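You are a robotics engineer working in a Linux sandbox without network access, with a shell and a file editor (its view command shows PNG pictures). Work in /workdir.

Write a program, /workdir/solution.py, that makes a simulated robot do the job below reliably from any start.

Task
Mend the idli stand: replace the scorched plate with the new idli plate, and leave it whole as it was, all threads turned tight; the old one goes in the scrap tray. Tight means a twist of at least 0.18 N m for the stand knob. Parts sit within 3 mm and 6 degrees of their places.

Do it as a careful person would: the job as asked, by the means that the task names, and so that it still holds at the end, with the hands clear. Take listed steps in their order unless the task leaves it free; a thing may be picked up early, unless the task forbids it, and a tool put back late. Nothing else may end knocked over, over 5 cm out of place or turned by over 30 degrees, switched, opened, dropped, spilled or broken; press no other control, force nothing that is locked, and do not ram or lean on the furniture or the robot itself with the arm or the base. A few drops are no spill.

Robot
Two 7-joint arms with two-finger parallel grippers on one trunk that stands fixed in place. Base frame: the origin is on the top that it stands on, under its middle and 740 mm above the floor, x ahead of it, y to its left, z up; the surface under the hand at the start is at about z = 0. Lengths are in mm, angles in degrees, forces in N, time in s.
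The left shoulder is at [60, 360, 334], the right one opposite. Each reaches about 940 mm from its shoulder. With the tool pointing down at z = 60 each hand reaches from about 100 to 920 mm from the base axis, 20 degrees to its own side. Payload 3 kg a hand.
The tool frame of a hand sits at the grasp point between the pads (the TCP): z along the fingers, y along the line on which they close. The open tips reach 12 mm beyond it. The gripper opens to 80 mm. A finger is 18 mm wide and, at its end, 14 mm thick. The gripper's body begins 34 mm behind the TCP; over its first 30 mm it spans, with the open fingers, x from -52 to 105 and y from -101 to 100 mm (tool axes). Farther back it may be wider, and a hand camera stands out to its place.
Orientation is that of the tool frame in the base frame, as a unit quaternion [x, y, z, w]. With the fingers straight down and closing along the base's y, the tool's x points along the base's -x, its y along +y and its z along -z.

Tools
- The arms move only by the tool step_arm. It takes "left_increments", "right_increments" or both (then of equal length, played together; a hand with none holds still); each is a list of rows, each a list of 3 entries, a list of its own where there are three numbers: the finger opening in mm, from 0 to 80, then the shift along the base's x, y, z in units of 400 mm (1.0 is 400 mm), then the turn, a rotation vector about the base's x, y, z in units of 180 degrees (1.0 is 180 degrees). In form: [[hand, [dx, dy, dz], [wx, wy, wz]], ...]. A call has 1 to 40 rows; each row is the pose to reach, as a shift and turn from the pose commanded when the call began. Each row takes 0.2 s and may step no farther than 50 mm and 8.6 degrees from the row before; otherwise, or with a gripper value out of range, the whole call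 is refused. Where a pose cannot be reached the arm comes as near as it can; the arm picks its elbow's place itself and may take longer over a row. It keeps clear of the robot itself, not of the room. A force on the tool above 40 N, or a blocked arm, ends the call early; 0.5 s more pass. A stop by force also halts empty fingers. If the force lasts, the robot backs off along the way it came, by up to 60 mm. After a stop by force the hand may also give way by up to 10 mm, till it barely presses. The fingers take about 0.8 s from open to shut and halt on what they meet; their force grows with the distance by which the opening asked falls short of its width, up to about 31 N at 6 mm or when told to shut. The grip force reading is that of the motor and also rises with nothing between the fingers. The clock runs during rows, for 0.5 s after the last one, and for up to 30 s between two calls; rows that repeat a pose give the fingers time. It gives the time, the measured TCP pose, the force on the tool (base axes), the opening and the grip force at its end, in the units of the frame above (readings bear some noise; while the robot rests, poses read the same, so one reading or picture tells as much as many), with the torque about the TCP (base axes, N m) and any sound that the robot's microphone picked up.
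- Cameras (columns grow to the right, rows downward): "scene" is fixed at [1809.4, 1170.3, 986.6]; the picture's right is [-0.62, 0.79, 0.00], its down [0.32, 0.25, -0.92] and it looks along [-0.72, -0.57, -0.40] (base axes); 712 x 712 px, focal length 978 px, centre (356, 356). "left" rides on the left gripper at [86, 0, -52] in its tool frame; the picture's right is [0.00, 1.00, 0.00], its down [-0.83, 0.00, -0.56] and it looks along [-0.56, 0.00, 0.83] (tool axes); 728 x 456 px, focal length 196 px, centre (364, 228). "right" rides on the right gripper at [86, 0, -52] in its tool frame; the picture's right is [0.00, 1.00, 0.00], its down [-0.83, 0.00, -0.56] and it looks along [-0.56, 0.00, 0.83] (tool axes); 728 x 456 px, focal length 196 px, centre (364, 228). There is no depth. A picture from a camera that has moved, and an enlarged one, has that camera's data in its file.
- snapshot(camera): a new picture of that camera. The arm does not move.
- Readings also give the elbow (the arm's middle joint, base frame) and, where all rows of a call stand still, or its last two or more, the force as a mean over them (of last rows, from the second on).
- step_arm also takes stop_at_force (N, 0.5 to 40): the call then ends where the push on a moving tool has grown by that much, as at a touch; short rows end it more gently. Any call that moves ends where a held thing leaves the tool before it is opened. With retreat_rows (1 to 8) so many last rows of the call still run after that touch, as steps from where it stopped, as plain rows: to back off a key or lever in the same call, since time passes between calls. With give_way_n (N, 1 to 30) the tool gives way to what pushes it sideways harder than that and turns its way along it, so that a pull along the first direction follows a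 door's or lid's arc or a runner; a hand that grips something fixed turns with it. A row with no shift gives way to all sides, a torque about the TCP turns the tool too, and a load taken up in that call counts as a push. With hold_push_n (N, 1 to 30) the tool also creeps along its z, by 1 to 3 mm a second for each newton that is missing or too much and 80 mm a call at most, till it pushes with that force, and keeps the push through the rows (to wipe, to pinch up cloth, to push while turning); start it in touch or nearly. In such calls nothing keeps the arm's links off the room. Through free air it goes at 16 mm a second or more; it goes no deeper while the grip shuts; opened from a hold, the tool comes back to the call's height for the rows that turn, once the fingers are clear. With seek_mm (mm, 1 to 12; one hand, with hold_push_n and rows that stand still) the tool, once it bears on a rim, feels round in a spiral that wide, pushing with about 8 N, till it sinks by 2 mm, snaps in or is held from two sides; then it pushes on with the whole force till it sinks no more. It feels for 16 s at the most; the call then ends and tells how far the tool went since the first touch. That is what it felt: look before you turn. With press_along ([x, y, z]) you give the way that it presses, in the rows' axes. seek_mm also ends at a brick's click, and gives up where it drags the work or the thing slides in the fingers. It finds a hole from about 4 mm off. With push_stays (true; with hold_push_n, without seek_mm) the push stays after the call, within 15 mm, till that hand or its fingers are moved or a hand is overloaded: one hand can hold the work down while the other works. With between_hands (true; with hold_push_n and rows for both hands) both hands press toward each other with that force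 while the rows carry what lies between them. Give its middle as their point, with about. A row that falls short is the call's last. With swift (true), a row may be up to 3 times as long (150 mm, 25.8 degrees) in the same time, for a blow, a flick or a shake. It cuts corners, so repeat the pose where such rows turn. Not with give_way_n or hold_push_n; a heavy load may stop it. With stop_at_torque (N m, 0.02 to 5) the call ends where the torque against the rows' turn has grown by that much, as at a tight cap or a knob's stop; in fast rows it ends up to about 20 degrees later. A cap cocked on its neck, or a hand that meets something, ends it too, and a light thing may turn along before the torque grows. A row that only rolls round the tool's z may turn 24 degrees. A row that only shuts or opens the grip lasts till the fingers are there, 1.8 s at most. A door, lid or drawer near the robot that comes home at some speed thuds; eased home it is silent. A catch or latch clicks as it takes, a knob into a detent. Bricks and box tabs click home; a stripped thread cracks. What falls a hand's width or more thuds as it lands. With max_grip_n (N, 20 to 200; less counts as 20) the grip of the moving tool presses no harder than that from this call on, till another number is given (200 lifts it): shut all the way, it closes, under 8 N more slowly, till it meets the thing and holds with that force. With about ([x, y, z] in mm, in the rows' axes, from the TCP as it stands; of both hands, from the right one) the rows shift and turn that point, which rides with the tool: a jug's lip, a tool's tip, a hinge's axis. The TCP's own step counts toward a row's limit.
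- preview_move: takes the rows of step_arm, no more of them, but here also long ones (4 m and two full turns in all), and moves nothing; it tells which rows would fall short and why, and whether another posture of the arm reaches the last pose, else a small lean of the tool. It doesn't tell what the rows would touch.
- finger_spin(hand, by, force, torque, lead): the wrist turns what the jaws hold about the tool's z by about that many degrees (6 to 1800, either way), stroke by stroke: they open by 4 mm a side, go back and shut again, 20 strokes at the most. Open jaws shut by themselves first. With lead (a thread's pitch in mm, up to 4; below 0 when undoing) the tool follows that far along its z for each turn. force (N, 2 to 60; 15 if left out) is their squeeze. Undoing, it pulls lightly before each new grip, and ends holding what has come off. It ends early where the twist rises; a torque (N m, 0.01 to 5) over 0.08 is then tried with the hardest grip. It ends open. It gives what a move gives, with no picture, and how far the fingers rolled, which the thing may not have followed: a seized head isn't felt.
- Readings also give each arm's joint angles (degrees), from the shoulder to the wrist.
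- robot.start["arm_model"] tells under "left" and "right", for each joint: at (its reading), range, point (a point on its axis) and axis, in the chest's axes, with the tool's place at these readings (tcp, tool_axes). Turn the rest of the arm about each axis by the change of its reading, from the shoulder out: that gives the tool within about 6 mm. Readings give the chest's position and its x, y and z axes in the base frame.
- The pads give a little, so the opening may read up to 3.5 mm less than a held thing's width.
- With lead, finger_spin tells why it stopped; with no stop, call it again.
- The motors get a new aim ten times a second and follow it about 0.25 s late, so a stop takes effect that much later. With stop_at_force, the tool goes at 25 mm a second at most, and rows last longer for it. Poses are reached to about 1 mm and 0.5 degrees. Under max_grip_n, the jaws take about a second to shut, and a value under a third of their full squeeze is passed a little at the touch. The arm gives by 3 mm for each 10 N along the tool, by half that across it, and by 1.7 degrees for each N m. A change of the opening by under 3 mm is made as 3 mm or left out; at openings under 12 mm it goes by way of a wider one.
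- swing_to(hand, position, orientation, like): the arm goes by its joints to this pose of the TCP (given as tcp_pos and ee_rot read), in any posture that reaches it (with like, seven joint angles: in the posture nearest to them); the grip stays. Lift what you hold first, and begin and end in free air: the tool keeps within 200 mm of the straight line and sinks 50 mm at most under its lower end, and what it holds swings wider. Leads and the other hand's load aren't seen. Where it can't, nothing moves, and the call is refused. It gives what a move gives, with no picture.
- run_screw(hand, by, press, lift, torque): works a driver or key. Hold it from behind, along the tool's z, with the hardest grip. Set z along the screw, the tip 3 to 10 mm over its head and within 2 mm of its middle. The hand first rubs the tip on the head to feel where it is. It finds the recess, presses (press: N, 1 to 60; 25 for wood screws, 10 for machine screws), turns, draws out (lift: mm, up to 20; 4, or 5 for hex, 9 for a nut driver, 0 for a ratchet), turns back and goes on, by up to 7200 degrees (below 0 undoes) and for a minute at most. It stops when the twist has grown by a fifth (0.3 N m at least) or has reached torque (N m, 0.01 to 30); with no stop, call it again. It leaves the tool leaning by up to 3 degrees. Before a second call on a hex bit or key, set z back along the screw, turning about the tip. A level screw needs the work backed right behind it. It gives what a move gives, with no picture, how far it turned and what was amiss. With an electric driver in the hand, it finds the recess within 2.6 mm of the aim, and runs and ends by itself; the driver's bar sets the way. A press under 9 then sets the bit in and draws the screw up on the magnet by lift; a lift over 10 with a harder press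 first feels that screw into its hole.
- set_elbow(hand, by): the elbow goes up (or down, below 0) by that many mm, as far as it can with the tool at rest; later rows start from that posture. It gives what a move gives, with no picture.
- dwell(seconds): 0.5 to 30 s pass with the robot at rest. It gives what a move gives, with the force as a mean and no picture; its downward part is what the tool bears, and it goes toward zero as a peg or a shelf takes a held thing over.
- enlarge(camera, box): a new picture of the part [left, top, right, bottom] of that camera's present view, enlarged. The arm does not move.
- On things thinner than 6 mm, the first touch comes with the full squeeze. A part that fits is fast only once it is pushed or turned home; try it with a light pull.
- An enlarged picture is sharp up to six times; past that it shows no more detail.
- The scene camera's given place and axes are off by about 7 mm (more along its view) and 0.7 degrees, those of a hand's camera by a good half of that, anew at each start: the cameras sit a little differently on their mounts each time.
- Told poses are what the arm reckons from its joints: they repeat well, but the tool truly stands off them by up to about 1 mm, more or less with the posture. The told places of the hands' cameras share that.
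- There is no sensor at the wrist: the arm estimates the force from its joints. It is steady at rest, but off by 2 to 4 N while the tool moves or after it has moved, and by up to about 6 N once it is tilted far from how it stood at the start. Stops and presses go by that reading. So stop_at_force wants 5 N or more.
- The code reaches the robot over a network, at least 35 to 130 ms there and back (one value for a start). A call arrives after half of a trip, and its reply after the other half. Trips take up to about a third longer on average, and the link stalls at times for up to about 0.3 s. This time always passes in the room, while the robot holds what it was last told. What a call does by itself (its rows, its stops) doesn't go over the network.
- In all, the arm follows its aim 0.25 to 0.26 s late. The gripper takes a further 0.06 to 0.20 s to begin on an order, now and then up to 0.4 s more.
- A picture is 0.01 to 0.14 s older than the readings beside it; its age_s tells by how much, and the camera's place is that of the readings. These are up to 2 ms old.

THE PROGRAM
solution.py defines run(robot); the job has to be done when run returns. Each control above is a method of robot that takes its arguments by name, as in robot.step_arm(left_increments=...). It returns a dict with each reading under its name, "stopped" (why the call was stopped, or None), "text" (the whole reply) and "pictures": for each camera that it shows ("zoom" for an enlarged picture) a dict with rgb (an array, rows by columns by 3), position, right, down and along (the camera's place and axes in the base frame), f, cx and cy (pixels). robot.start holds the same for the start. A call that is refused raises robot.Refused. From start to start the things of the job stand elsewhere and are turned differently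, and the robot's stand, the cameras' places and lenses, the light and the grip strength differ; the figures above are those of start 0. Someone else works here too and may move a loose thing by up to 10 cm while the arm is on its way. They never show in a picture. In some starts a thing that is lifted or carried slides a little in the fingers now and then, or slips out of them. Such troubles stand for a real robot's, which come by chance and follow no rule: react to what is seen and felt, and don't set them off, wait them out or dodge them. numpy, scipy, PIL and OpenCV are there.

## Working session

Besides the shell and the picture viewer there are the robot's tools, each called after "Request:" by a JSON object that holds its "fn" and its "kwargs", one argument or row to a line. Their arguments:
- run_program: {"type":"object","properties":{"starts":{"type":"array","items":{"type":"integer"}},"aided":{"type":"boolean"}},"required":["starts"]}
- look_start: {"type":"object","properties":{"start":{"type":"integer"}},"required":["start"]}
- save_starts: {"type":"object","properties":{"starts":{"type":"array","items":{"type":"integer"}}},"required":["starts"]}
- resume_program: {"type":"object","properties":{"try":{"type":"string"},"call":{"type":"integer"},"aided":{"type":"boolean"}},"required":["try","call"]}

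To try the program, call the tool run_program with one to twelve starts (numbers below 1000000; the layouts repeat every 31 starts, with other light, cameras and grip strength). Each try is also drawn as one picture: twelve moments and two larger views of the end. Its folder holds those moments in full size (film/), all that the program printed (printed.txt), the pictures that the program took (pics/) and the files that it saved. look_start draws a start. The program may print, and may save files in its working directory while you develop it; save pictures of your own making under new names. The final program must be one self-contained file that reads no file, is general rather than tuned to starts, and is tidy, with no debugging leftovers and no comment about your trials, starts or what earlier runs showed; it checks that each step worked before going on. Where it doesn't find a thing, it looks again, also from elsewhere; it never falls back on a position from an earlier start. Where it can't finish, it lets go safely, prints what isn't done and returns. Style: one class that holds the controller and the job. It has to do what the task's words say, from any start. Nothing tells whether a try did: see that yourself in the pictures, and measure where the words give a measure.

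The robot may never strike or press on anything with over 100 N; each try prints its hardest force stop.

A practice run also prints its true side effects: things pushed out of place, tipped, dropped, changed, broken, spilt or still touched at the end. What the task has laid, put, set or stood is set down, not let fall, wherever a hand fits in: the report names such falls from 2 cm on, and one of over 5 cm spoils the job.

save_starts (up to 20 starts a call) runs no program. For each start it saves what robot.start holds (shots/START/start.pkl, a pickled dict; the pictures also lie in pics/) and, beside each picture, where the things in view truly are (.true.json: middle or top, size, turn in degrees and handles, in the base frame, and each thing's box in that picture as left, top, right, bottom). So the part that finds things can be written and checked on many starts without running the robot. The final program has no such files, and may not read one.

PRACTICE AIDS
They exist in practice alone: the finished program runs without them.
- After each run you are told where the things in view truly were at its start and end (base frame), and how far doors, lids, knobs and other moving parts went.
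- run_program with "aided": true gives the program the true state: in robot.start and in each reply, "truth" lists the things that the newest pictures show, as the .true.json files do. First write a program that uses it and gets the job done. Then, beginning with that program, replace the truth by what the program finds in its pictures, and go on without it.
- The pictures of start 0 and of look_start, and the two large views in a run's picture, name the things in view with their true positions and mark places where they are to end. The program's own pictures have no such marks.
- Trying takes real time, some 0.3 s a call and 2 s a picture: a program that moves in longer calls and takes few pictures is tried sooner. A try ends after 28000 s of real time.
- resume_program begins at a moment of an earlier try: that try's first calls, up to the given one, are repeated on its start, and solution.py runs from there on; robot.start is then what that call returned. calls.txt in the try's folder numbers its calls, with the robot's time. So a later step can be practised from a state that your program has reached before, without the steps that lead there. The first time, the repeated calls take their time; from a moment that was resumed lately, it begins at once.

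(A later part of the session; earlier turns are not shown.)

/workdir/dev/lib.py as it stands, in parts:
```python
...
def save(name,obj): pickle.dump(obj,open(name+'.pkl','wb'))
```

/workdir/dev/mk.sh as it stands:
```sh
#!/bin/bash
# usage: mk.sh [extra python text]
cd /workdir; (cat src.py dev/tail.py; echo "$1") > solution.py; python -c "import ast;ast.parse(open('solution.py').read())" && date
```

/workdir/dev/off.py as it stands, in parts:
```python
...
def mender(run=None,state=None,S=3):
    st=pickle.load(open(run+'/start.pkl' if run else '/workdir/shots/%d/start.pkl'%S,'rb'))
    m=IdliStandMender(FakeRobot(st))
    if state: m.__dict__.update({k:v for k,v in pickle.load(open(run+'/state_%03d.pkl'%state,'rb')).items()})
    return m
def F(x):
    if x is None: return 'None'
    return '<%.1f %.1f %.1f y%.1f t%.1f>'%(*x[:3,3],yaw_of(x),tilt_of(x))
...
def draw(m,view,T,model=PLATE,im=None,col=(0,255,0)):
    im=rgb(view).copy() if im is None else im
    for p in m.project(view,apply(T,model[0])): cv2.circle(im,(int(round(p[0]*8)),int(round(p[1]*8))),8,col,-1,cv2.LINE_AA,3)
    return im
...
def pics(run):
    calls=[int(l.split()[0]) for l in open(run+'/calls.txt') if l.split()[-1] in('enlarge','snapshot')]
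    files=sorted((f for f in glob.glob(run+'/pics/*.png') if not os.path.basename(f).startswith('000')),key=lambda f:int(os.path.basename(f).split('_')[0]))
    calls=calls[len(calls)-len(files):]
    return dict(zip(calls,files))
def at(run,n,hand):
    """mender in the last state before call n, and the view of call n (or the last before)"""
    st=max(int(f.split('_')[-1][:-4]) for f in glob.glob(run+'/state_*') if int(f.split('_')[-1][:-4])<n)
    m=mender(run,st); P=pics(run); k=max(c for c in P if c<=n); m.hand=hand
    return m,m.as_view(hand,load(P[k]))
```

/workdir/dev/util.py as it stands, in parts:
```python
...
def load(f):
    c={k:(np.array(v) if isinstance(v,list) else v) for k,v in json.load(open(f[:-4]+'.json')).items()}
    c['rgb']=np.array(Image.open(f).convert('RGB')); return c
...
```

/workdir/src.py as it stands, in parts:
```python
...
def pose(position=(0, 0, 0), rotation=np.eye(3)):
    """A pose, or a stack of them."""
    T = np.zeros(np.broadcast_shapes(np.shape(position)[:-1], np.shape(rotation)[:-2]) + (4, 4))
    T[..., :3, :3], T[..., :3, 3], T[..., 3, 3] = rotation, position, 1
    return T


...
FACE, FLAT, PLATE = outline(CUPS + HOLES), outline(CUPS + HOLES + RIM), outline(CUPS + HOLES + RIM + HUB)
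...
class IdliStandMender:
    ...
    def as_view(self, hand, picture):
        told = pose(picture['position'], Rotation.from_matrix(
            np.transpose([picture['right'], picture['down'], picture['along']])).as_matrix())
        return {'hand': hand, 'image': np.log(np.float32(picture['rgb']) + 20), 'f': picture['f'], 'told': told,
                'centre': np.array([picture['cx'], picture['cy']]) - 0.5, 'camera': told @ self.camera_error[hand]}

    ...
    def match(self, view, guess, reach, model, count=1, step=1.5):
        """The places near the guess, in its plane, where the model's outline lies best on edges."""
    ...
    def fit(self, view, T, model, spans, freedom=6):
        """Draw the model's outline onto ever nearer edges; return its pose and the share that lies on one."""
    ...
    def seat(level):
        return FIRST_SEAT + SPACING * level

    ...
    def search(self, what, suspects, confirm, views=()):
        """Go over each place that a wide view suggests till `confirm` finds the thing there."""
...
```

Request:
{"fn": "run_program", "kwargs": {
  "starts": [225,226,227,228,229,230,231,232,234,245,250,255],
  "aided": false
}}

```text
start 225: the program ran to its end; ended at 1160 s after 758 calls; force stops 0; side effects: none; picture: runs/051_start225/film.png
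truly, at the start (base frame, mm): idli stand foot middle [359.0, 176.0, 82.0], turned 21.0 degrees; idli plate middle [242.0, 323.0, 21.0], turned -115.0 degrees; idli plate middle [360.0, 177.0, 69.0], turned 86.0 degrees; idli plate middle [360.0, 177.0, 99.0], turned 27.0 degrees; idli plate middle [359.0, 177.0, 129.0], turned 87.0 degrees; stand knob middle [359.0, 176.0, 163.0], turned 14.0 degrees; scorched plate middle [359.0, 177.0, 39.0], turned 33.0 degrees; scrap top [298.0, -146.0, 4.0], turned -106.0 degrees; idli stand leaflet middle [653.0, 180.0, 133.0], turned -87.0 degrees
truly, at the end (base frame, mm): idli stand foot middle [361.0, 178.0, 82.0], turned 22.0 degrees; idli plate middle [360.0, 178.0, 39.0], turned -92.0 degrees; idli plate middle [360.0, 178.0, 69.0], turned 87.0 degrees; idli plate middle [360.0, 177.0, 99.0], turned 27.0 degrees; idli plate middle [360.0, 177.0, 129.0], turned 87.0 degrees; stand knob middle [361.0, 178.0, 163.0], turned 41.0 degrees; scorched plate middle [299.0, -146.0, 25.0], turned 47.0 degrees; scrap top [298.0, -146.0, 4.0], turned -106.0 degrees
Done: the stand is mended, its knob tightened with about 0.50 N m.

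start 226: the program ran to its end; ended at 1157 s after 758 calls; force stops 0; side effects: none; picture: runs/051_start226/film.png
truly, at the start (base frame, mm): idli plate middle [358.0, 357.0, 21.0], turned -100.0 degrees; idli plate middle [163.0, 146.0, 69.0], turned -71.0 degrees; idli plate middle [164.0, 147.0, 99.0], turned -131.0 degrees; idli plate middle [164.0, 146.0, 129.0], turned -70.0 degrees; stand knob middle [163.0, 147.0, 163.0], turned -131.0 degrees; scorched plate middle [163.0, 147.0, 39.0], turned -131.0 degrees; scrap top [260.0, -141.0, 4.0], turned -69.0 degrees; idli stand leaflet middle [603.0, 44.0, 133.0], turned -93.0 degrees
truly, at the end (base frame, mm): idli stand foot middle [164.0, 147.0, 82.0], turned -130.0 degrees; idli plate middle [164.0, 147.0, 39.0], turned -129.0 degrees; idli plate middle [164.0, 147.0, 69.0], turned -70.0 degrees; idli plate middle [164.0, 147.0, 99.0], turned -130.0 degrees; idli plate middle [164.0, 146.0, 129.0], turned -71.0 degrees; stand knob middle [164.0, 147.0, 163.0], turned -94.0 degrees; scorched plate middle [260.0, -141.0, 25.0], turned -123.0 degrees; scrap top [260.0, -141.0, 4.0], turned -69.0 degrees
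Done: the stand is mended, its knob tightened with about 0.44 N m.

start 227: the program ran to its end; ended at 1176 s after 799 calls; force stops 0; side effects: none; picture: runs/051_start227/film.png
truly, at the start (base frame, mm): idli plate middle [414.0, 283.0, 21.0], turned -101.0 degrees; idli plate middle [270.0, 24.0, 69.0], turned -48.0 degrees; idli plate middle [271.0, 25.0, 99.0], turned -108.0 degrees; idli plate middle [271.0, 24.0, 129.0], turned -48.0 degrees; stand knob middle [270.0, 24.0, 163.0], turned -108.0 degrees; scorched plate middle [270.0, 24.0, 39.0], turned -108.0 degrees; scrap top [259.0, -218.0, 4.0], turned -103.0 degrees; idli stand leaflet middle [655.0, -40.0, 133.0], turned -84.0 degrees
truly, at the end (base frame, mm): idli plate middle [271.0, 25.0, 39.0], turned -108.0 degrees; idli plate middle [271.0, 25.0, 69.0], turned -50.0 degrees; idli plate middle [271.0, 25.0, 99.0], turned -107.0 degrees; idli plate middle [271.0, 25.0, 129.0], turned -48.0 degrees; stand knob middle [272.0, 25.0, 163.0], turned -39.0 degrees; scorched plate middle [260.0, -218.0, 25.0], turned -105.0 degrees; scrap top [259.0, -218.0, 4.0], turned -103.0 degrees
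restack: the fingers missed the new plate
restack: the left hand stopped in row 19 (left hand): the held thing left the tool; the commanded pose is now the measured one
Done: the stand is mended, its knob tightened with about 0.47 N m.

start 228: the program ran to its end; ended at 1317 s after 882 calls; force stops 0; side effects: none; picture: runs/051_start228/film.png
truly, at the start (base frame, mm): idli stand foot middle [323.0, 164.0, 82.0], turned -91.0 degrees; idli plate middle [389.0, 333.0, 21.0], turned -79.0 degrees; idli plate middle [323.0, 164.0, 69.0], turned -31.0 degrees; idli plate middle [324.0, 164.0, 99.0], turned -91.0 degrees; idli plate middle [324.0, 164.0, 129.0], turned -31.0 degrees; stand knob middle [323.0, 164.0, 163.0], turned -91.0 degrees; scorched plate middle [323.0, 164.0, 39.0], turned -91.0 degrees; scrap top [187.0, -61.0, 4.0], turned -93.0 degrees; idli stand leaflet middle [636.0, 253.0, 133.0], turned -96.0 degrees
truly, at the end (base frame, mm): idli stand foot middle [324.0, 164.0, 82.0], turned -89.0 degrees; idli plate middle [323.0, 164.0, 39.0], turned -90.0 degrees; idli plate middle [323.0, 164.0, 69.0], turned -30.0 degrees; idli plate middle [323.0, 165.0, 99.0], turned -91.0 degrees; idli plate middle [323.0, 165.0, 129.0], turned -31.0 degrees; stand knob middle [324.0, 164.0, 163.0], turned -126.0 degrees; scorched plate middle [187.0, -62.0, 25.0], turned -120.0 degrees; scrap top [187.0, -61.0, 4.0], turned -93.0 degrees
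restack: the right hand stopped in row 4 (right hand): the held thing left the tool; the commanded pose is now the measured one
put knob on: the fingers missed the knob
Done: the stand is mended, its knob tightened with about 0.41 N m.

start 229: the program ran to its end; ended at 1130 s after 758 calls; force stops 0; side effects: none; picture: runs/051_start229/film.png
truly, at the start (base frame, mm): idli stand foot middle [394.0, 87.0, 82.0], turned -44.0 degrees; idli plate middle [359.0, 314.0, 21.0], turned -98.0 degrees; idli plate middle [394.0, 87.0, 69.0], turned 16.0 degrees; idli plate middle [394.0, 87.0, 99.0], turned -44.0 degrees; idli plate middle [395.0, 87.0, 129.0], turned 16.0 degrees; stand knob middle [394.0, 87.0, 163.0], turned -44.0 degrees; scorched plate middle [394.0, 87.0, 39.0], turned -44.0 degrees; scrap top [386.0, -179.0, 4.0], turned -88.0 degrees; idli stand leaflet middle [648.0, 62.0, 133.0], turned -98.0 degrees; scrap tray middle [386.0, -179.0, 14.0], turned -88.0 degrees
truly, at the end (base frame, mm): idli plate middle [395.0, 88.0, 39.0], turned -44.0 degrees; idli plate middle [395.0, 88.0, 69.0], turned 16.0 degrees; idli plate middle [396.0, 88.0, 99.0], turned -45.0 degrees; idli plate middle [395.0, 88.0, 129.0], turned 16.0 degrees; stand knob middle [395.0, 87.0, 163.0], turned -38.0 degrees; scorched plate middle [386.0, -178.0, 25.0], turned -39.0 degrees; scrap top [386.0, -179.0, 4.0], turned -88.0 degrees
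Done: the stand is mended, its knob tightened with about 0.42 N m.

start 230: the program ran to its end; ended at 1331 s after 846 calls; force stops 0; side effects: none; picture: runs/051_start230/film.png
truly, at the start (base frame, mm): idli stand foot middle [321.0, 104.0, 82.0], turned -65.0 degrees; idli plate middle [345.0, 268.0, 21.0], turned 29.0 degrees; idli plate middle [321.0, 104.0, 69.0], turned 18.0 degrees; idli plate middle [322.0, 104.0, 99.0], turned -31.0 degrees; idli plate middle [321.0, 104.0, 129.0], turned 29.0 degrees; stand knob middle [321.0, 104.0, 163.0], turned -64.0 degrees; scorched plate middle [322.0, 104.0, 39.0], turned -32.0 degrees; scrap top [301.0, -154.0, 4.0], turned -102.0 degrees; idli stand leaflet middle [659.0, 3.0, 133.0], turned -98.0 degrees; scrap tray middle [301.0, -154.0, 14.0], turned -102.0 degrees
truly, at the end (base frame, mm): idli stand foot middle [321.0, 104.0, 82.0], turned -63.0 degrees; idli plate middle [320.0, 104.0, 39.0], turned -30.0 degrees; idli plate middle [320.0, 104.0, 69.0], turned 30.0 degrees; idli plate middle [320.0, 104.0, 99.0], turned 90.0 degrees; idli plate middle [321.0, 104.0, 129.0], turned 29.0 degrees; stand knob middle [321.0, 104.0, 163.0], turned -31.0 degrees; scorched plate middle [301.0, -155.0, 25.0], turned -16.0 degrees; scrap top [301.0, -154.0, 4.0], turned -102.0 degrees
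loosen: the stand is not as it was left
put back: the stand is not as it was left
Done: the stand is mended, its knob tightened with about 0.48 N m.

start 231: the program ran to its end; ended at 1117 s after 745 calls; force stops 0; side effects: none; picture: runs/051_start231/film.png
truly, at the start (base frame, mm): idli stand foot middle [327.0, 170.0, 82.0], turned -68.0 degrees; idli plate middle [243.0, 323.0, 21.0], turned -89.0 degrees; idli plate middle [327.0, 170.0, 69.0], turned -8.0 degrees; idli plate middle [327.0, 170.0, 99.0], turned -68.0 degrees; idli plate middle [327.0, 170.0, 129.0], turned -8.0 degrees; stand knob middle [327.0, 170.0, 163.0], turned -68.0 degrees; scorched plate middle [327.0, 170.0, 39.0], turned -68.0 degrees; scrap top [330.0, -95.0, 4.0], turned -95.0 degrees; idli stand leaflet middle [608.0, -22.0, 133.0], turned -75.0 degrees; scrap tray middle [330.0, -95.0, 14.0], turned -95.0 degrees
truly, at the end (base frame, mm): idli stand foot middle [328.0, 171.0, 82.0], turned -67.0 degrees; idli plate middle [328.0, 170.0, 39.0], turned -66.0 degrees; idli plate middle [328.0, 170.0, 69.0], turned 113.0 degrees; idli plate middle [328.0, 170.0, 99.0], turned -67.0 degrees; idli plate middle [328.0, 171.0, 129.0], turned -7.0 degrees; stand knob middle [328.0, 171.0, 163.0], turned 46.0 degrees; scorched plate middle [330.0, -95.0, 25.0], turned -45.0 degrees; scrap top [330.0, -95.0, 4.0], turned -95.0 degrees
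Done: the stand is mended, its knob tightened with about 0.42 N m.

start 232: the program ran to its end; ended at 1169 s after 831 calls; force stops 0; side effects: none; picture: runs/051_start232/film.png
truly, at the start (base frame, mm): idli stand foot middle [333.0, 160.0, 82.0], turned -129.0 degrees; idli plate middle [412.0, 223.0, 27.0], turned -88.0 degrees; idli plate middle [333.0, 159.0, 69.0], turned -69.0 degrees; idli plate middle [333.0, 160.0, 99.0], turned -129.0 degrees; idli plate middle [333.0, 160.0, 129.0], turned -69.0 degrees; stand knob middle [333.0, 160.0, 163.0], turned -129.0 degrees; scorched plate middle [333.0, 161.0, 39.0], turned -133.0 degrees; scrap top [186.0, -125.0, 4.0], turned 85.0 degrees; idli stand leaflet middle [628.0, -108.0, 133.0], turned -106.0 degrees
truly, at the end (base frame, mm): idli stand foot middle [331.0, 161.0, 82.0], turned -130.0 degrees; idli plate middle [332.0, 161.0, 39.0], turned -129.0 degrees; idli plate middle [332.0, 161.0, 69.0], turned -69.0 degrees; idli plate middle [332.0, 162.0, 99.0], turned -130.0 degrees; idli plate middle [332.0, 162.0, 129.0], turned -69.0 degrees; stand knob middle [331.0, 161.0, 163.0], turned -75.0 degrees; scorched plate middle [187.0, -125.0, 25.0], turned -123.0 degrees; scrap top [186.0, -125.0, 4.0], turned 85.0 degrees
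Done: the stand is mended, its knob tightened with about 0.35 N m.

start 234: the program ran to its end; ended at 1157 s after 812 calls; force stops 0; side effects: none; picture: runs/051_start234/film.png
truly, at the start (base frame, mm): idli stand foot middle [387.0, 274.0, 84.0], turned -87.0 degrees; idli plate middle [382.0, 403.0, 24.0], turned -110.0 degrees; idli plate middle [387.0, 275.0, 70.0], turned -48.0 degrees; idli plate middle [387.0, 274.0, 100.0], turned -93.0 degrees; idli plate middle [387.0, 273.0, 130.0], turned -33.0 degrees; stand knob middle [386.0, 272.0, 164.0], turned -84.0 degrees; scorched plate middle [387.0, 275.0, 40.0], turned -87.0 degrees; scrap top [319.0, -102.0, 4.0], turned -67.0 degrees; idli stand leaflet middle [641.0, 249.0, 133.0], turned -91.0 degrees
truly, at the end (base frame, mm): idli stand foot middle [386.0, 275.0, 82.0], turned -84.0 degrees; idli plate middle [387.0, 275.0, 39.0], turned -91.0 degrees; idli plate middle [387.0, 275.0, 69.0], turned -32.0 degrees; idli plate middle [387.0, 275.0, 99.0], turned -92.0 degrees; idli plate middle [387.0, 275.0, 129.0], turned -32.0 degrees; stand knob middle [386.0, 275.0, 163.0], turned -39.0 degrees; scorched plate middle [320.0, -102.0, 25.0], turned -77.0 degrees; scrap top [319.0, -102.0, 4.0], turned -67.0 degrees
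Done: the stand is mended, its knob tightened with about 0.37 N m.

start 245: the program ran to its end; ended at 1133 s after 786 calls; force stops 0; side effects: none; picture: runs/051_start245/film.png
truly, at the start (base frame, mm): idli stand foot middle [312.0, 192.0, 82.0], turned -65.0 degrees; idli plate middle [268.0, 308.0, 28.0], turned -106.0 degrees; idli plate middle [311.0, 192.0, 69.0], turned -5.0 degrees; idli plate middle [311.0, 192.0, 99.0], turned -65.0 degrees; idli plate middle [311.0, 192.0, 129.0], turned -5.0 degrees; stand knob middle [312.0, 192.0, 163.0], turned -65.0 degrees; scorched plate middle [311.0, 192.0, 39.0], turned -65.0 degrees; scrap top [311.0, -195.0, 4.0], turned -79.0 degrees; idli stand leaflet middle [540.0, 167.0, 133.0], turned -94.0 degrees
truly, at the end (base frame, mm): idli stand foot middle [311.0, 191.0, 82.0], turned -68.0 degrees; idli plate middle [311.0, 192.0, 39.0], turned -66.0 degrees; idli plate middle [312.0, 191.0, 69.0], turned 115.0 degrees; idli plate middle [311.0, 191.0, 99.0], turned -65.0 degrees; idli plate middle [311.0, 191.0, 129.0], turned -5.0 degrees; stand knob middle [311.0, 191.0, 163.0], turned -51.0 degrees; scorched plate middle [311.0, -196.0, 25.0], turned -128.0 degrees; scrap top [311.0, -195.0, 4.0], turned -79.0 degrees
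restack: the plate 2 is not where it was
Done: the stand is mended, its knob tightened with about 0.42 N m.

start 250: the program ran to its end; ended at 1217 s after 809 calls; force stops 0; side effects: none; picture: runs/051_start250/film.png
truly, at the start (base frame, mm): idli stand foot middle [322.0, -223.0, 82.0], turned 70.0 degrees; idli plate middle [260.0, -318.0, 24.0], turned 115.0 degrees; idli plate middle [321.0, -223.0, 69.0], turned 130.0 degrees; idli plate middle [322.0, -223.0, 99.0], turned 70.0 degrees; idli plate middle [322.0, -222.0, 129.0], turned 130.0 degrees; stand knob middle [322.0, -223.0, 163.0], turned 70.0 degrees; scorched plate middle [321.0, -223.0, 39.0], turned 69.0 degrees; scrap top [188.0, 70.0, 4.0], turned 88.0 degrees
truly, at the end (base frame, mm): idli stand foot middle [323.0, -224.0, 82.0], turned 72.0 degrees; idli plate middle [323.0, -224.0, 39.0], turned -169.0 degrees; idli plate middle [323.0, -225.0, 69.0], turned 131.0 degrees; idli plate middle [323.0, -225.0, 99.0], turned 71.0 degrees; idli plate middle [323.0, -224.0, 129.0], turned 130.0 degrees; stand knob middle [323.0, -224.0, 163.0], turned 100.0 degrees; scorched plate middle [186.0, 69.0, 25.0], turned -1.0 degrees; scrap top [188.0, 70.0, 4.0], turned 88.0 degrees
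restack: the new plate is not where it was
Done: the stand is mended, its knob tightened with about 0.48 N m.

start 255: the program ran to its end; ended at 1201 s after 712 calls; force stops 0; side effects: none; picture: runs/051_start255/film.png
truly, at the start (base frame, mm): idli plate middle [257.0, 241.0, 23.0], turned -68.0 degrees; idli plate middle [215.0, 120.0, 69.0], turned -52.0 degrees; idli plate middle [215.0, 120.0, 99.0], turned -112.0 degrees; idli plate middle [215.0, 120.0, 129.0], turned -52.0 degrees; stand knob middle [215.0, 120.0, 163.0], turned -112.0 degrees; scorched plate middle [215.0, 120.0, 39.0], turned -113.0 degrees; scrap top [241.0, -149.0, 4.0], turned -100.0 degrees; idli stand leaflet middle [619.0, -65.0, 133.0], turned -85.0 degrees; scrap tray middle [241.0, -149.0, 14.0], turned -100.0 degrees
truly, at the end (base frame, mm): idli stand foot middle [242.0, -150.0, 86.0], turned -103.0 degrees; idli plate middle [260.0, 252.0, 21.0], turned -67.0 degrees; idli plate middle [439.0, 570.0, 21.0], turned -57.0 degrees; idli plate middle [270.0, 490.0, 21.0], turned -114.0 degrees; idli plate middle [430.0, 390.0, 21.0], turned -59.0 degrees; stand knob middle [378.0, -10.0, 13.0], turned -21.0 degrees; scorched plate middle [242.0, -150.0, 43.0], turned -136.0 degrees; scrap top [241.0, -150.0, 4.0], turned -100.0 degrees
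unstack: the plate has slipped out
unstack: something is in the way of the left hand
unstack: something is under what the left hand is setting down
unstack: something is under what the left hand is setting down
unstack: something is in the way of the left hand
unstack: something is under what the left hand is setting down
unstack: the left hand stopped in row 10 (left hand): the held thing left the tool; the commanded pose is now the measured one
unstack: something is in the way of the left hand
unstack: something is under what the left hand is setting down
unstack: something is under what the left hand is setting down
unstack: something is under what the left hand is setting down
Not done: the scorched plate is not in the scrap tray; the new plate is not on the stand; the stand lacks plates; the knob has not been screwed on tight; the work has not been looked over.
```

View /workdir/runs/051_start255/film.png

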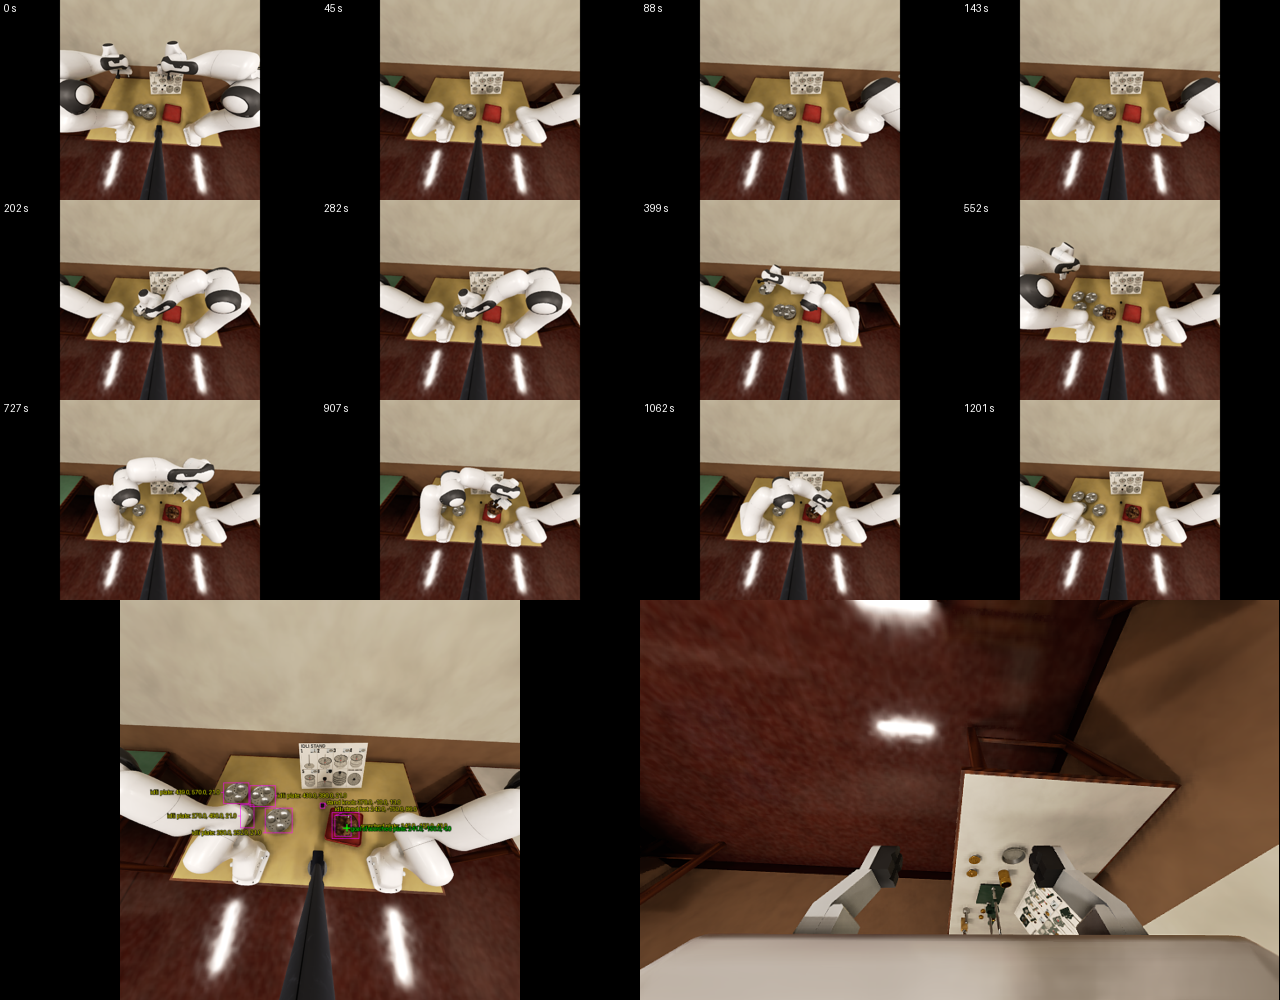

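```bash
cd /workdir; cp src.py dev/src_v11.py; sed -n 325,420p runs/051_start255/calls.txt | awk '{printf "%s:%s:%s ", $1,$2,$NF}'; echo; ls runs/051_start255/pics | wc -l; dev/mk.sh "def HOOK(d):
    step=d.next_step(); n=0
    while step and n<3:
        if d.attempt(*step): step=d.next_step()
        else: n+=1; step=(d.recover,)"
```

```text
325:555.8:preview_move 326:557.6:step_arm 327:558.8:dwell 328:558.9:snapshot 329:561.7:step_arm 330:562.9:dwell 331:563.0:enlarge 332:563.9:step_arm 333:566.8:step_arm 334:567.9:dwell 335:569.9:step_arm 336:571.4:step_arm 337:579.6:step_arm 338:580.7:dwell 339:587.5:step_arm 340:588.7:dwell 341:592.8:step_arm 342:594.1:step_arm 343:595.7:step_arm 344:597.3:step_arm 345:597.4:preview_move 346:598.6:step_arm 347:599.7:dwell 348:600.1:preview_move 349:602.4:step_arm 350:604.6:swing_to 351:605.7:dwell 352:605.9:enlarge 353:610.7:swing_to 354:610.8:snapshot 355:613.3:swing_to 356:614.4:dwell 357:614.5:enlarge 358:620.0:swing_to 359:621.2:dwell 360:621.3:enlarge 361:626.5:swing_to 362:627.6:dwell 363:627.8:enlarge 364:631.4:swing_to 365:635.1:step_arm 366:638.7:step_arm 367:642.0:swing_to 368:642.1:snapshot 369:644.7:swing_to 370:645.8:dwell 371:645.9:enlarge 372:654.4:swing_to 373:655.7:dwell 374:655.8:enlarge 375:661.2:swing_to 376:662.3:dwell 377:662.5:enlarge 378:673.2:swing_to 379:676.9:step_arm 380:680.5:step_arm 381:682.9:swing_to 382:683.0:snapshot 383:686.8:swing_to 384:687.9:dwell 385:688.1:enlarge 386:690.5:swing_to 387:690.6:preview_move 388:692.4:step_arm 389:693.6:dwell 390:693.7:snapshot 391:694.6:step_arm 392:695.7:dwell 393:695.8:enlarge 394:696.8:step_arm 395:699.6:step_arm 396:700.7:dwell 397:701.6:step_arm 398:702.7:dwell 399:703.5:step_arm 400:704.7:dwell 401:705.5:step_arm 402:707.7:step_arm 403:708.9:step_arm 404:709.7:step_arm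 405:709.9:preview_move 406:711.9:step_arm 407:713.1:dwell 408:713.4:preview_move 409:715.7:step_arm 410:720.7:swing_to 411:721.8:dwell 412:721.9:enlarge 413:727.4:swing_to 414:727.6:preview_move 415:729.4:step_arm 416:730.5:dwell 417:730.7:snapshot 418:731.5:step_arm 419:732.7:dwell 420:732.8:enlarge 
216
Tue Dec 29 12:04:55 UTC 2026
```

```bash
cd /workdir; cat > solution.py <<'E'
def run(robot):
    s=robot.start
    print({k:s[k] for k in s if k.startswith('left_') and 'joint' not in k and 'elbow' not in k})
    r=robot.snapshot(camera='left')
    print([(t['name'],t.get('centre'),t['yaw'],t.get('tilt')) for t in r['truth'] if 'scorch' in t['name'] or 'foot' in t['name']])
    robot.enlarge(camera='left',box=[200,60,528,330])
    robot.snapshot(camera='right')
E
ls runs/051_start255/pics | sed -n '1,400p' | grep png | tr '\n' ' ' | cut -c1-1500
```

```text
000_left.png 000_right.png 000_scene.png 009_left.png 016_right.png 023_left.png 030_right.png 034_zoom.png 037_zoom.png 042_zoom.png 049_zoom.png 056_zoom.png 067_zoom.png 071_zoom.png 078_zoom.png 086_zoom.png 092_zoom.png 103_zoom.png 118_zoom.png 120_zoom.png 123_zoom.png 130_zoom.png 137_zoom.png 144_zoom.png 150_zoom.png 157_zoom.png 164_zoom.png 171_zoom.png 177_zoom.png 184_zoom.png 191_zoom.png 197_zoom.png 204_zoom.png 210_zoom.png 217_zoom.png 229_zoom.png 232_zoom.png 245_zoom.png 256_zoom.png 263_zoom.png 267_zoom.png 279_zoom.png 283_zoom.png 290_zoom.png 301_zoom.png 305_zoom.png 318_zoom.png 322_zoom.png 329_zoom.png 337_zoom.png 340_zoom.png 354_zoom.png 357_zoom.png 364_zoom.png 372_left.png 375_zoom.png 397_zoom.png 399_left.png 402_zoom.png 406_zoom.png 409_zoom.png 414_right.png 417_zoom.png 421_zoom.png 424_zoom.png 429_left.png 432_zoom.png 438_left.png 441_zoom.png 460_zoom.png 466_left.png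 469_zoom.png 481_zoom.png 484_zoom.png 499_zoom.png 504_left.png 507_zoom.png 516_zoom.png 519_zoom.png 533_zoom.png 538_left.png 541_zoom.png 558_zoom.png 563_left.png 566_zoom.png 581_zoom.png 584_zoom.png 598_zoom.png 603_left.png 606_zoom.png 630_zoom.png 635_left.png 638_zoom.png 658_zoom.png 663_left.png 666_zoom.png 679_zoom.png 682_zoom.png 696_zoom.png 701_left.png 704_zoom.png 715_zoom.png 718_zoom.png 732_zoom.png 737_left.png 740_zoom.png 754_zoom.png 757_zoom.png 
```

Request:
{"fn": "resume_program", "kwargs": {
  "try": "051_start255",
  "call": 336,
  "aided": true
}}

```text
start 255: the program ran to its end; ended at 572 s after 3 calls; force stops 0; side effects: is old is still touched; picture: runs/052_start255/film.png
truly, at the start (base frame, mm): idli plate middle [257.0, 241.0, 23.0], turned -68.0 degrees; idli plate middle [215.0, 120.0, 69.0], turned -52.0 degrees; idli plate middle [215.0, 120.0, 99.0], turned -112.0 degrees; idli plate middle [215.0, 120.0, 129.0], turned -52.0 degrees; stand knob middle [215.0, 120.0, 163.0], turned -112.0 degrees; scorched plate middle [215.0, 120.0, 39.0], turned -113.0 degrees; scrap top [241.0, -149.0, 4.0], turned -100.0 degrees; idli stand leaflet middle [619.0, -65.0, 133.0], turned -85.0 degrees; scrap tray middle [241.0, -149.0, 14.0], turned -100.0 degrees
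truly, at the end (base frame, mm): idli stand foot middle [217.0, 122.0, 82.0], turned -103.0 degrees; idli plate middle [257.0, 246.0, 21.0], turned -66.0 degrees; idli plate middle [439.0, 570.0, 21.0], turned -57.0 degrees; idli plate middle [270.0, 490.0, 21.0], turned -114.0 degrees; idli plate middle [430.0, 390.0, 21.0], turned -59.0 degrees; scorched plate middle [217.0, 121.0, 39.0], turned -121.0 degrees; scrap top [241.0, -149.0, 4.0], turned -100.0 degrees; scrap tray middle [241.0, -149.0, 14.0], turned -100.0 degrees; idli stand leaflet middle [619.0, -65.0, 133.0], turned -85.0 degrees
{'left_tcp_pos': [219.4, 119.2, 66.0], 'left_ee_rot': [0.243, 0.901, 0.095, -0.348], 'left_wrist_force': [0.9, 2.2, -1.0], 'left_mean force': [1.07, 2.14, -0.96], 'left_moment': [0.22, 0.0, 0.26], 'left_gripper_width': 20.0, 'left_gripper_force': 34.8}
[('idli stand foot', [217.0, 122.0, 82.0], -103.0, 0), ('scorched plate', [217.0, 121.0, 39.0], -121.0, 0)]
```

Request:
{"fn": "resume_program", "kwargs": {
  "try": "051_start255",
  "call": 338,
  "aided": true
}}

```text
start 255: the program ran to its end; ended at 581 s after 3 calls; force stops 0; side effects: is old is still touched; picture: runs/053_start255/film.png
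truly, at the start (base frame, mm): idli plate middle [257.0, 241.0, 23.0], turned -68.0 degrees; idli plate middle [215.0, 120.0, 69.0], turned -52.0 degrees; idli plate middle [215.0, 120.0, 99.0], turned -112.0 degrees; idli plate middle [215.0, 120.0, 129.0], turned -52.0 degrees; stand knob middle [215.0, 120.0, 163.0], turned -112.0 degrees; scorched plate middle [215.0, 120.0, 39.0], turned -113.0 degrees; scrap top [241.0, -149.0, 4.0], turned -100.0 degrees; idli stand leaflet middle [619.0, -65.0, 133.0], turned -85.0 degrees; scrap tray middle [241.0, -149.0, 14.0], turned -100.0 degrees
truly, at the end (base frame, mm): idli stand foot middle [217.0, 122.0, 82.0], turned -103.0 degrees; idli plate middle [257.0, 246.0, 21.0], turned -66.0 degrees; idli plate middle [439.0, 570.0, 21.0], turned -57.0 degrees; idli plate middle [270.0, 490.0, 21.0], turned -114.0 degrees; idli plate middle [430.0, 390.0, 21.0], turned -59.0 degrees; stand knob middle [378.0, -10.0, 13.0], turned -21.0 degrees; scorched plate middle [217.0, 121.0, 193.0], turned -121.0 degrees; scrap top [241.0, -149.0, 4.0], turned -100.0 degrees; scrap tray middle [241.0, -149.0, 14.0], turned -100.0 degrees
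{'left_tcp_pos': [218.9, 119.4, 220.3], 'left_ee_rot': [0.243, 0.901, 0.094, -0.347], 'left_wrist_force': [0.9, 1.9, -3.2], 'left_mean force': [0.87, 1.89, -3.19], 'left_moment': [0.32, 0.19, 0.22], 'left_gripper_width': 20.0, 'left_gripper_force': 34.8}
[('idli stand foot', [217.0, 122.0, 82.0], -103.0, 0), ('scorched plate', [217.0, 121.0, 193.0], -121.0, 0)]
```

```bash
cd /workdir; python - <<'E'
from PIL import Image,ImageDraw
import glob
fs=['375_zoom','397_zoom','399_left','402_zoom','406_zoom','409_zoom','417_zoom','432_zoom','441_zoom']
W=Image.new('RGB',(1260,790))
for i,f in enumerate(fs):
    im=Image.open('runs/051_start255/pics/%s.png'%f).convert('RGB').resize((420,263)); ImageDraw.Draw(im).text((4,4),f,fill=(0,255,0)); W.paste(im,(420*(i%3),263*(i//3)))
W.save('/tmp/m1.png')
E
ls runs/051_start255/pics/*.json | head -2; cat runs/051_start255/pics/397_zoom.json | head -c 700; sed -n 336,346p runs/051_start255/calls.txt
```

```text
runs/051_start255/pics/000_left.json
runs/051_start255/pics/000_right.json
{"position": [217.3, 121.5, 471.0], "right": [0.8674, 0.4978, -0.0015], "down": [0.4978, -0.8673, 0.006], "along": [0.0017, -0.006, -1.0], "f": 493.1, "cx": 369.0, "cy": 239.3, "age_s": 0.031}336 571.4 s step_arm
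337 579.6 s step_arm
338 580.7 s dwell
339 587.5 s step_arm
340 588.7 s dwell
341 592.8 s step_arm
342 594.1 s step_arm
343 595.7 s step_arm
344 597.3 s step_arm
345 597.4 s preview_move
346 598.6 s step_arm
```

View /tmp/m1.png

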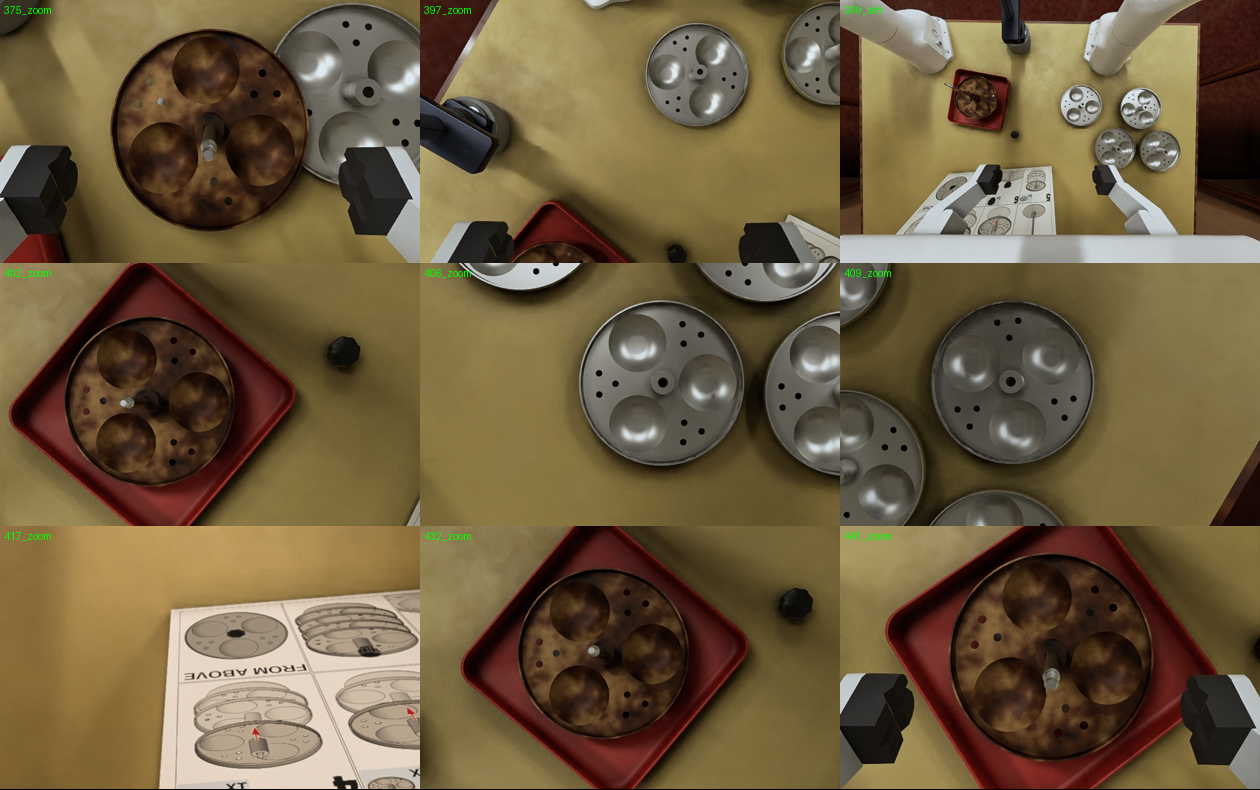

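```bash
cd /workdir; cp src.py solution.py; grep -hE 'grip_top|close_on . (new|plate|scorched)|thread . <[^>]*t13' runs/04*/log.txt | awk '{print int($(NF-1)*2)/2}' | sort -n | uniq -c | tr '\n' ';'; echo; grep -B2 -A3 'see_stand . -> None' runs/046_start137/log.txt | cut -c1-170; cat > /tmp/a.py <<'E'
import sys; sys.path.insert(0,'/workdir/dev')
from off import *
from PIL import Image
ims=[]
for n,h in ((125,'right'),(519,'right')):
    l=[l for l in open('/workdir/runs/046_start137/log.txt') if re.match(r'\s*%d .*see_stand'%n,l)][0]
    h={'l':'left','r':'right'}[re.search(r'see_stand (\w)',l)[1]]
    m,v=at('/workdir/runs/046_start137',n,h)
    g=pose((*m.stand[:2,3],m.seat(len(m.stack)-1 if n<200 else 3)))
    sc,T=m.match(v,g,12,FLAT)[0]
    T1=m.fit(v,T,FACE,(5,4,3,2,1.5,1))[0]
    T2,share=m.fit(v,T1,PLATE,(1,.7,.5))
    print(n,sc,F(T),F(T2),share)
    ims.append(cv2.resize(draw(m,v,T2),(600,376)))
Image.fromarray(np.hstack(ims)).save('/tmp/m1.png')
E
python /tmp/a.py
```

```text
      6 0;      2 1.5;      4 19.5;    141 20;     87 20.5;    166 21;    176 21.5;
 116  207.9 . ! shift RuntimeError('the new plate is not where it was') at ['shift', 'flip', 'see_lying'] <476.1 460.1 220.5 y89.7 t135.9> 79.9
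 116  207.9 > recover
 125  218.6 . see_stand l -> None <321.3 103.9 108.0 y-60.8 t0.6> False q0.25
 125  218.6 . > search_stand
 130  228.6 . . see_stand l -> 4 <321.6 103.3 107.3 y-60.7 t1.7> False q0.52
 130  228.6 . > search_plate
--
 510  847.6 . ! restack RuntimeError('the plate 3 is not where it was') at ['restack', 'fetch_from_table', 'check_lying', 'see_lying'] <273.4 449.7 99.9 y30.2 t136.4> 79.
 510  847.6 > recover
 519  858.6 . see_stand l -> None <321.9 102.4 48.4 y-60.0 t0.2> False q0.15
 519  858.6 . > search_stand
 524  868.0 . . see_stand l -> 2 <322.3 102.4 49.3 y-59.9 t0.2> False q0.57
 524  868.0 . > search_plate
125 0.6431412 <321.3 103.9 108.0 y-60.0 t0.0> <323.1 103.4 105.8 y-60.5 t5.8> 0.4601449275362319
519 0.20776382 <327.8 111.4 108.0 y-60.0 t0.0> <327.2 110.5 109.1 y-61.4 t12.0> 0.2028985507246377
```

View /tmp/m1.png

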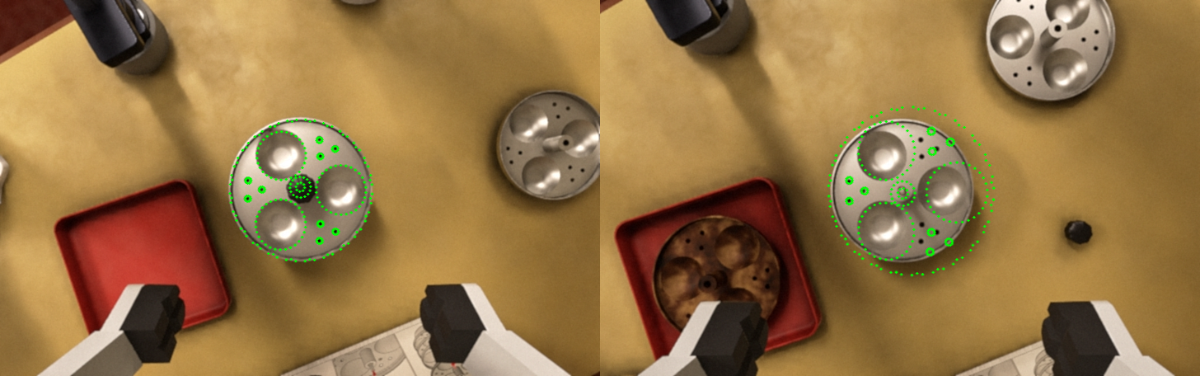

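```bash
cd /workdir; awk '{if($NF=="enlarge" && p=="enlarge") print $1,$2; p=$NF}' runs/051_start230/calls.txt; sed -n '74,100p;815,846p' runs/051_start230/calls.txt | awk '{printf "%s:%s:%s ", $1,$2,$NF}'
```

```text
126 229.8
610 997.2
795 1255.4
823 1291.8
74:129.8:enlarge 75:134.4:swing_to 76:134.6:preview_move 77:135.5:step_arm 78:136.6:dwell 79:136.8:enlarge 80:142.1:step_arm 81:142.9:step_arm 82:144.2:dwell 83:144.3:enlarge 84:147.3:step_arm 85:148.4:dwell 86:148.6:enlarge 87:150.6:dwell 88:152.5:step_arm 89:153.6:dwell 90:154.5:step_arm 91:155.7:dwell 92:156.5:step_arm 93:158.6:step_arm 94:160.5:step_arm 95:162.3:step_arm 96:164.4:step_arm 97:166.7:step_arm 98:168.9:step_arm 99:170.4:step_arm 100:171.9:step_arm 815:1277.2:step_arm 816:1279.2:step_arm 817:1281.0:step_arm 818:1281.2:enlarge 819:1283.1:step_arm 820:1287.0:step_arm 821:1288.6:step_arm 822:1288.8:enlarge 823:1291.8:enlarge 824:1294.3:step_arm 825:1294.4:preview_move 826:1295.7:step_arm 827:1296.8:dwell 828:1297.2:preview_move 829:1299.5:step_arm 830:1304.8:swing_to 831:1306.0:dwell 832:1306.2:enlarge 833:1311.9:swing_to 834:1312.1:snapshot 835:1314.2:swing_to 836:1315.4:dwell 837:1315.5:enlarge 838:1316.8:swing_to 839:1318.0:dwell 840:1318.1:enlarge 841:1321.2:swing_to 842:1322.4:dwell 843:1322.5:snapshot 844:1322.7:enlarge 845:1327.2:swing_to 846:1330.9:step_arm 
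```

```bash
cd /workdir; cat > /tmp/a.py <<'E'
import sys; sys.path.insert(0,'/workdir/dev')
from off import *
from PIL import Image
run='/workdir/runs/051_start230'; P=pics(run); ims=[]
m=mender(S=13); m.hand='left'
for n in (125,609,794,822):
    v=m.as_view('left',load(P[n]))
    g=pose((321,104,108))
    out=[]
    for rise,pitch in ((0,0),(8,0),(-8,0)):
        sc,T=m.match(v,g@pose((0,0,rise)),12,FLAT)[0]
        T1=m.fit(v,T,FACE,(5,4,3,2,1.5,1))[0]
        T2,share=m.fit(v,T1,PLATE,(1,.7,.5))
        print(n,'%.2f'%sc,F(T),F(T1),F(T2),'%.2f'%share); out.append(T2)
    ims.append(cv2.resize(draw(m,v,out[0]),(600,376)))
Image.fromarray(np.vstack([np.hstack(ims[:2]),np.hstack(ims[2:])])).save('/tmp/m1.png')
E
python /tmp/a.py
```

```text
125 0.20 <309.0 92.0 108.0 y55.0 t0.0> <308.5 92.7 109.7 y55.4 t2.5> <308.5 92.6 109.5 y55.3 t2.6> 0.14
125 0.14 <309.0 92.0 116.0 y-55.0 t0.0> <309.0 91.7 120.4 y-56.9 t5.0> <309.1 91.8 120.6 y-56.9 t5.3> 0.11
125 0.25 <310.5 93.5 100.0 y-50.0 t0.0> <310.4 94.1 98.5 y-50.6 t4.9> <310.6 93.8 98.8 y-50.6 t4.9> 0.15
609 0.14 <321.0 95.0 108.0 y50.0 t0.0> <319.6 95.2 104.5 y50.9 t4.9> <319.5 95.1 104.3 y50.9 t5.4> 0.11
609 0.13 <313.5 92.0 116.0 y20.0 t0.0> <312.3 90.4 114.3 y21.6 t6.2> <312.3 90.1 114.0 y21.3 t6.0> 0.12
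609 0.16 <315.0 92.0 100.0 y50.0 t0.0> <314.9 93.9 101.5 y49.2 t8.0> <314.2 92.9 100.2 y49.6 t8.7> 0.10
794 0.10 <309.0 92.0 108.0 y40.0 t0.0> <308.3 93.4 104.7 y41.1 t3.0> <308.2 93.4 104.9 y41.3 t3.4> 0.13
794 0.10 <321.0 102.5 116.0 y-25.0 t0.0> <320.4 102.8 114.6 y-23.9 t2.8> <320.3 103.0 114.5 y-23.9 t2.7> 0.09
794 0.11 <310.5 92.0 100.0 y50.0 t0.0> <309.7 94.9 96.6 y49.2 t4.5> <309.8 94.8 96.9 y49.2 t4.6> 0.14
822 0.21 <321.0 101.0 108.0 y-60.0 t0.0> <320.7 102.2 107.9 y-59.3 t4.4> <320.9 102.1 107.9 y-59.3 t4.2> 0.23
822 0.15 <318.0 101.0 116.0 y20.0 t0.0> <318.3 101.8 115.8 y20.6 t0.6> <318.2 101.8 115.9 y20.4 t0.6> 0.12
822 0.35 <319.5 107.0 100.0 y-60.0 t0.0> <321.1 105.5 102.2 y-61.0 t0.7> <321.0 105.5 102.1 y-61.0 t0.6> 0.54
```

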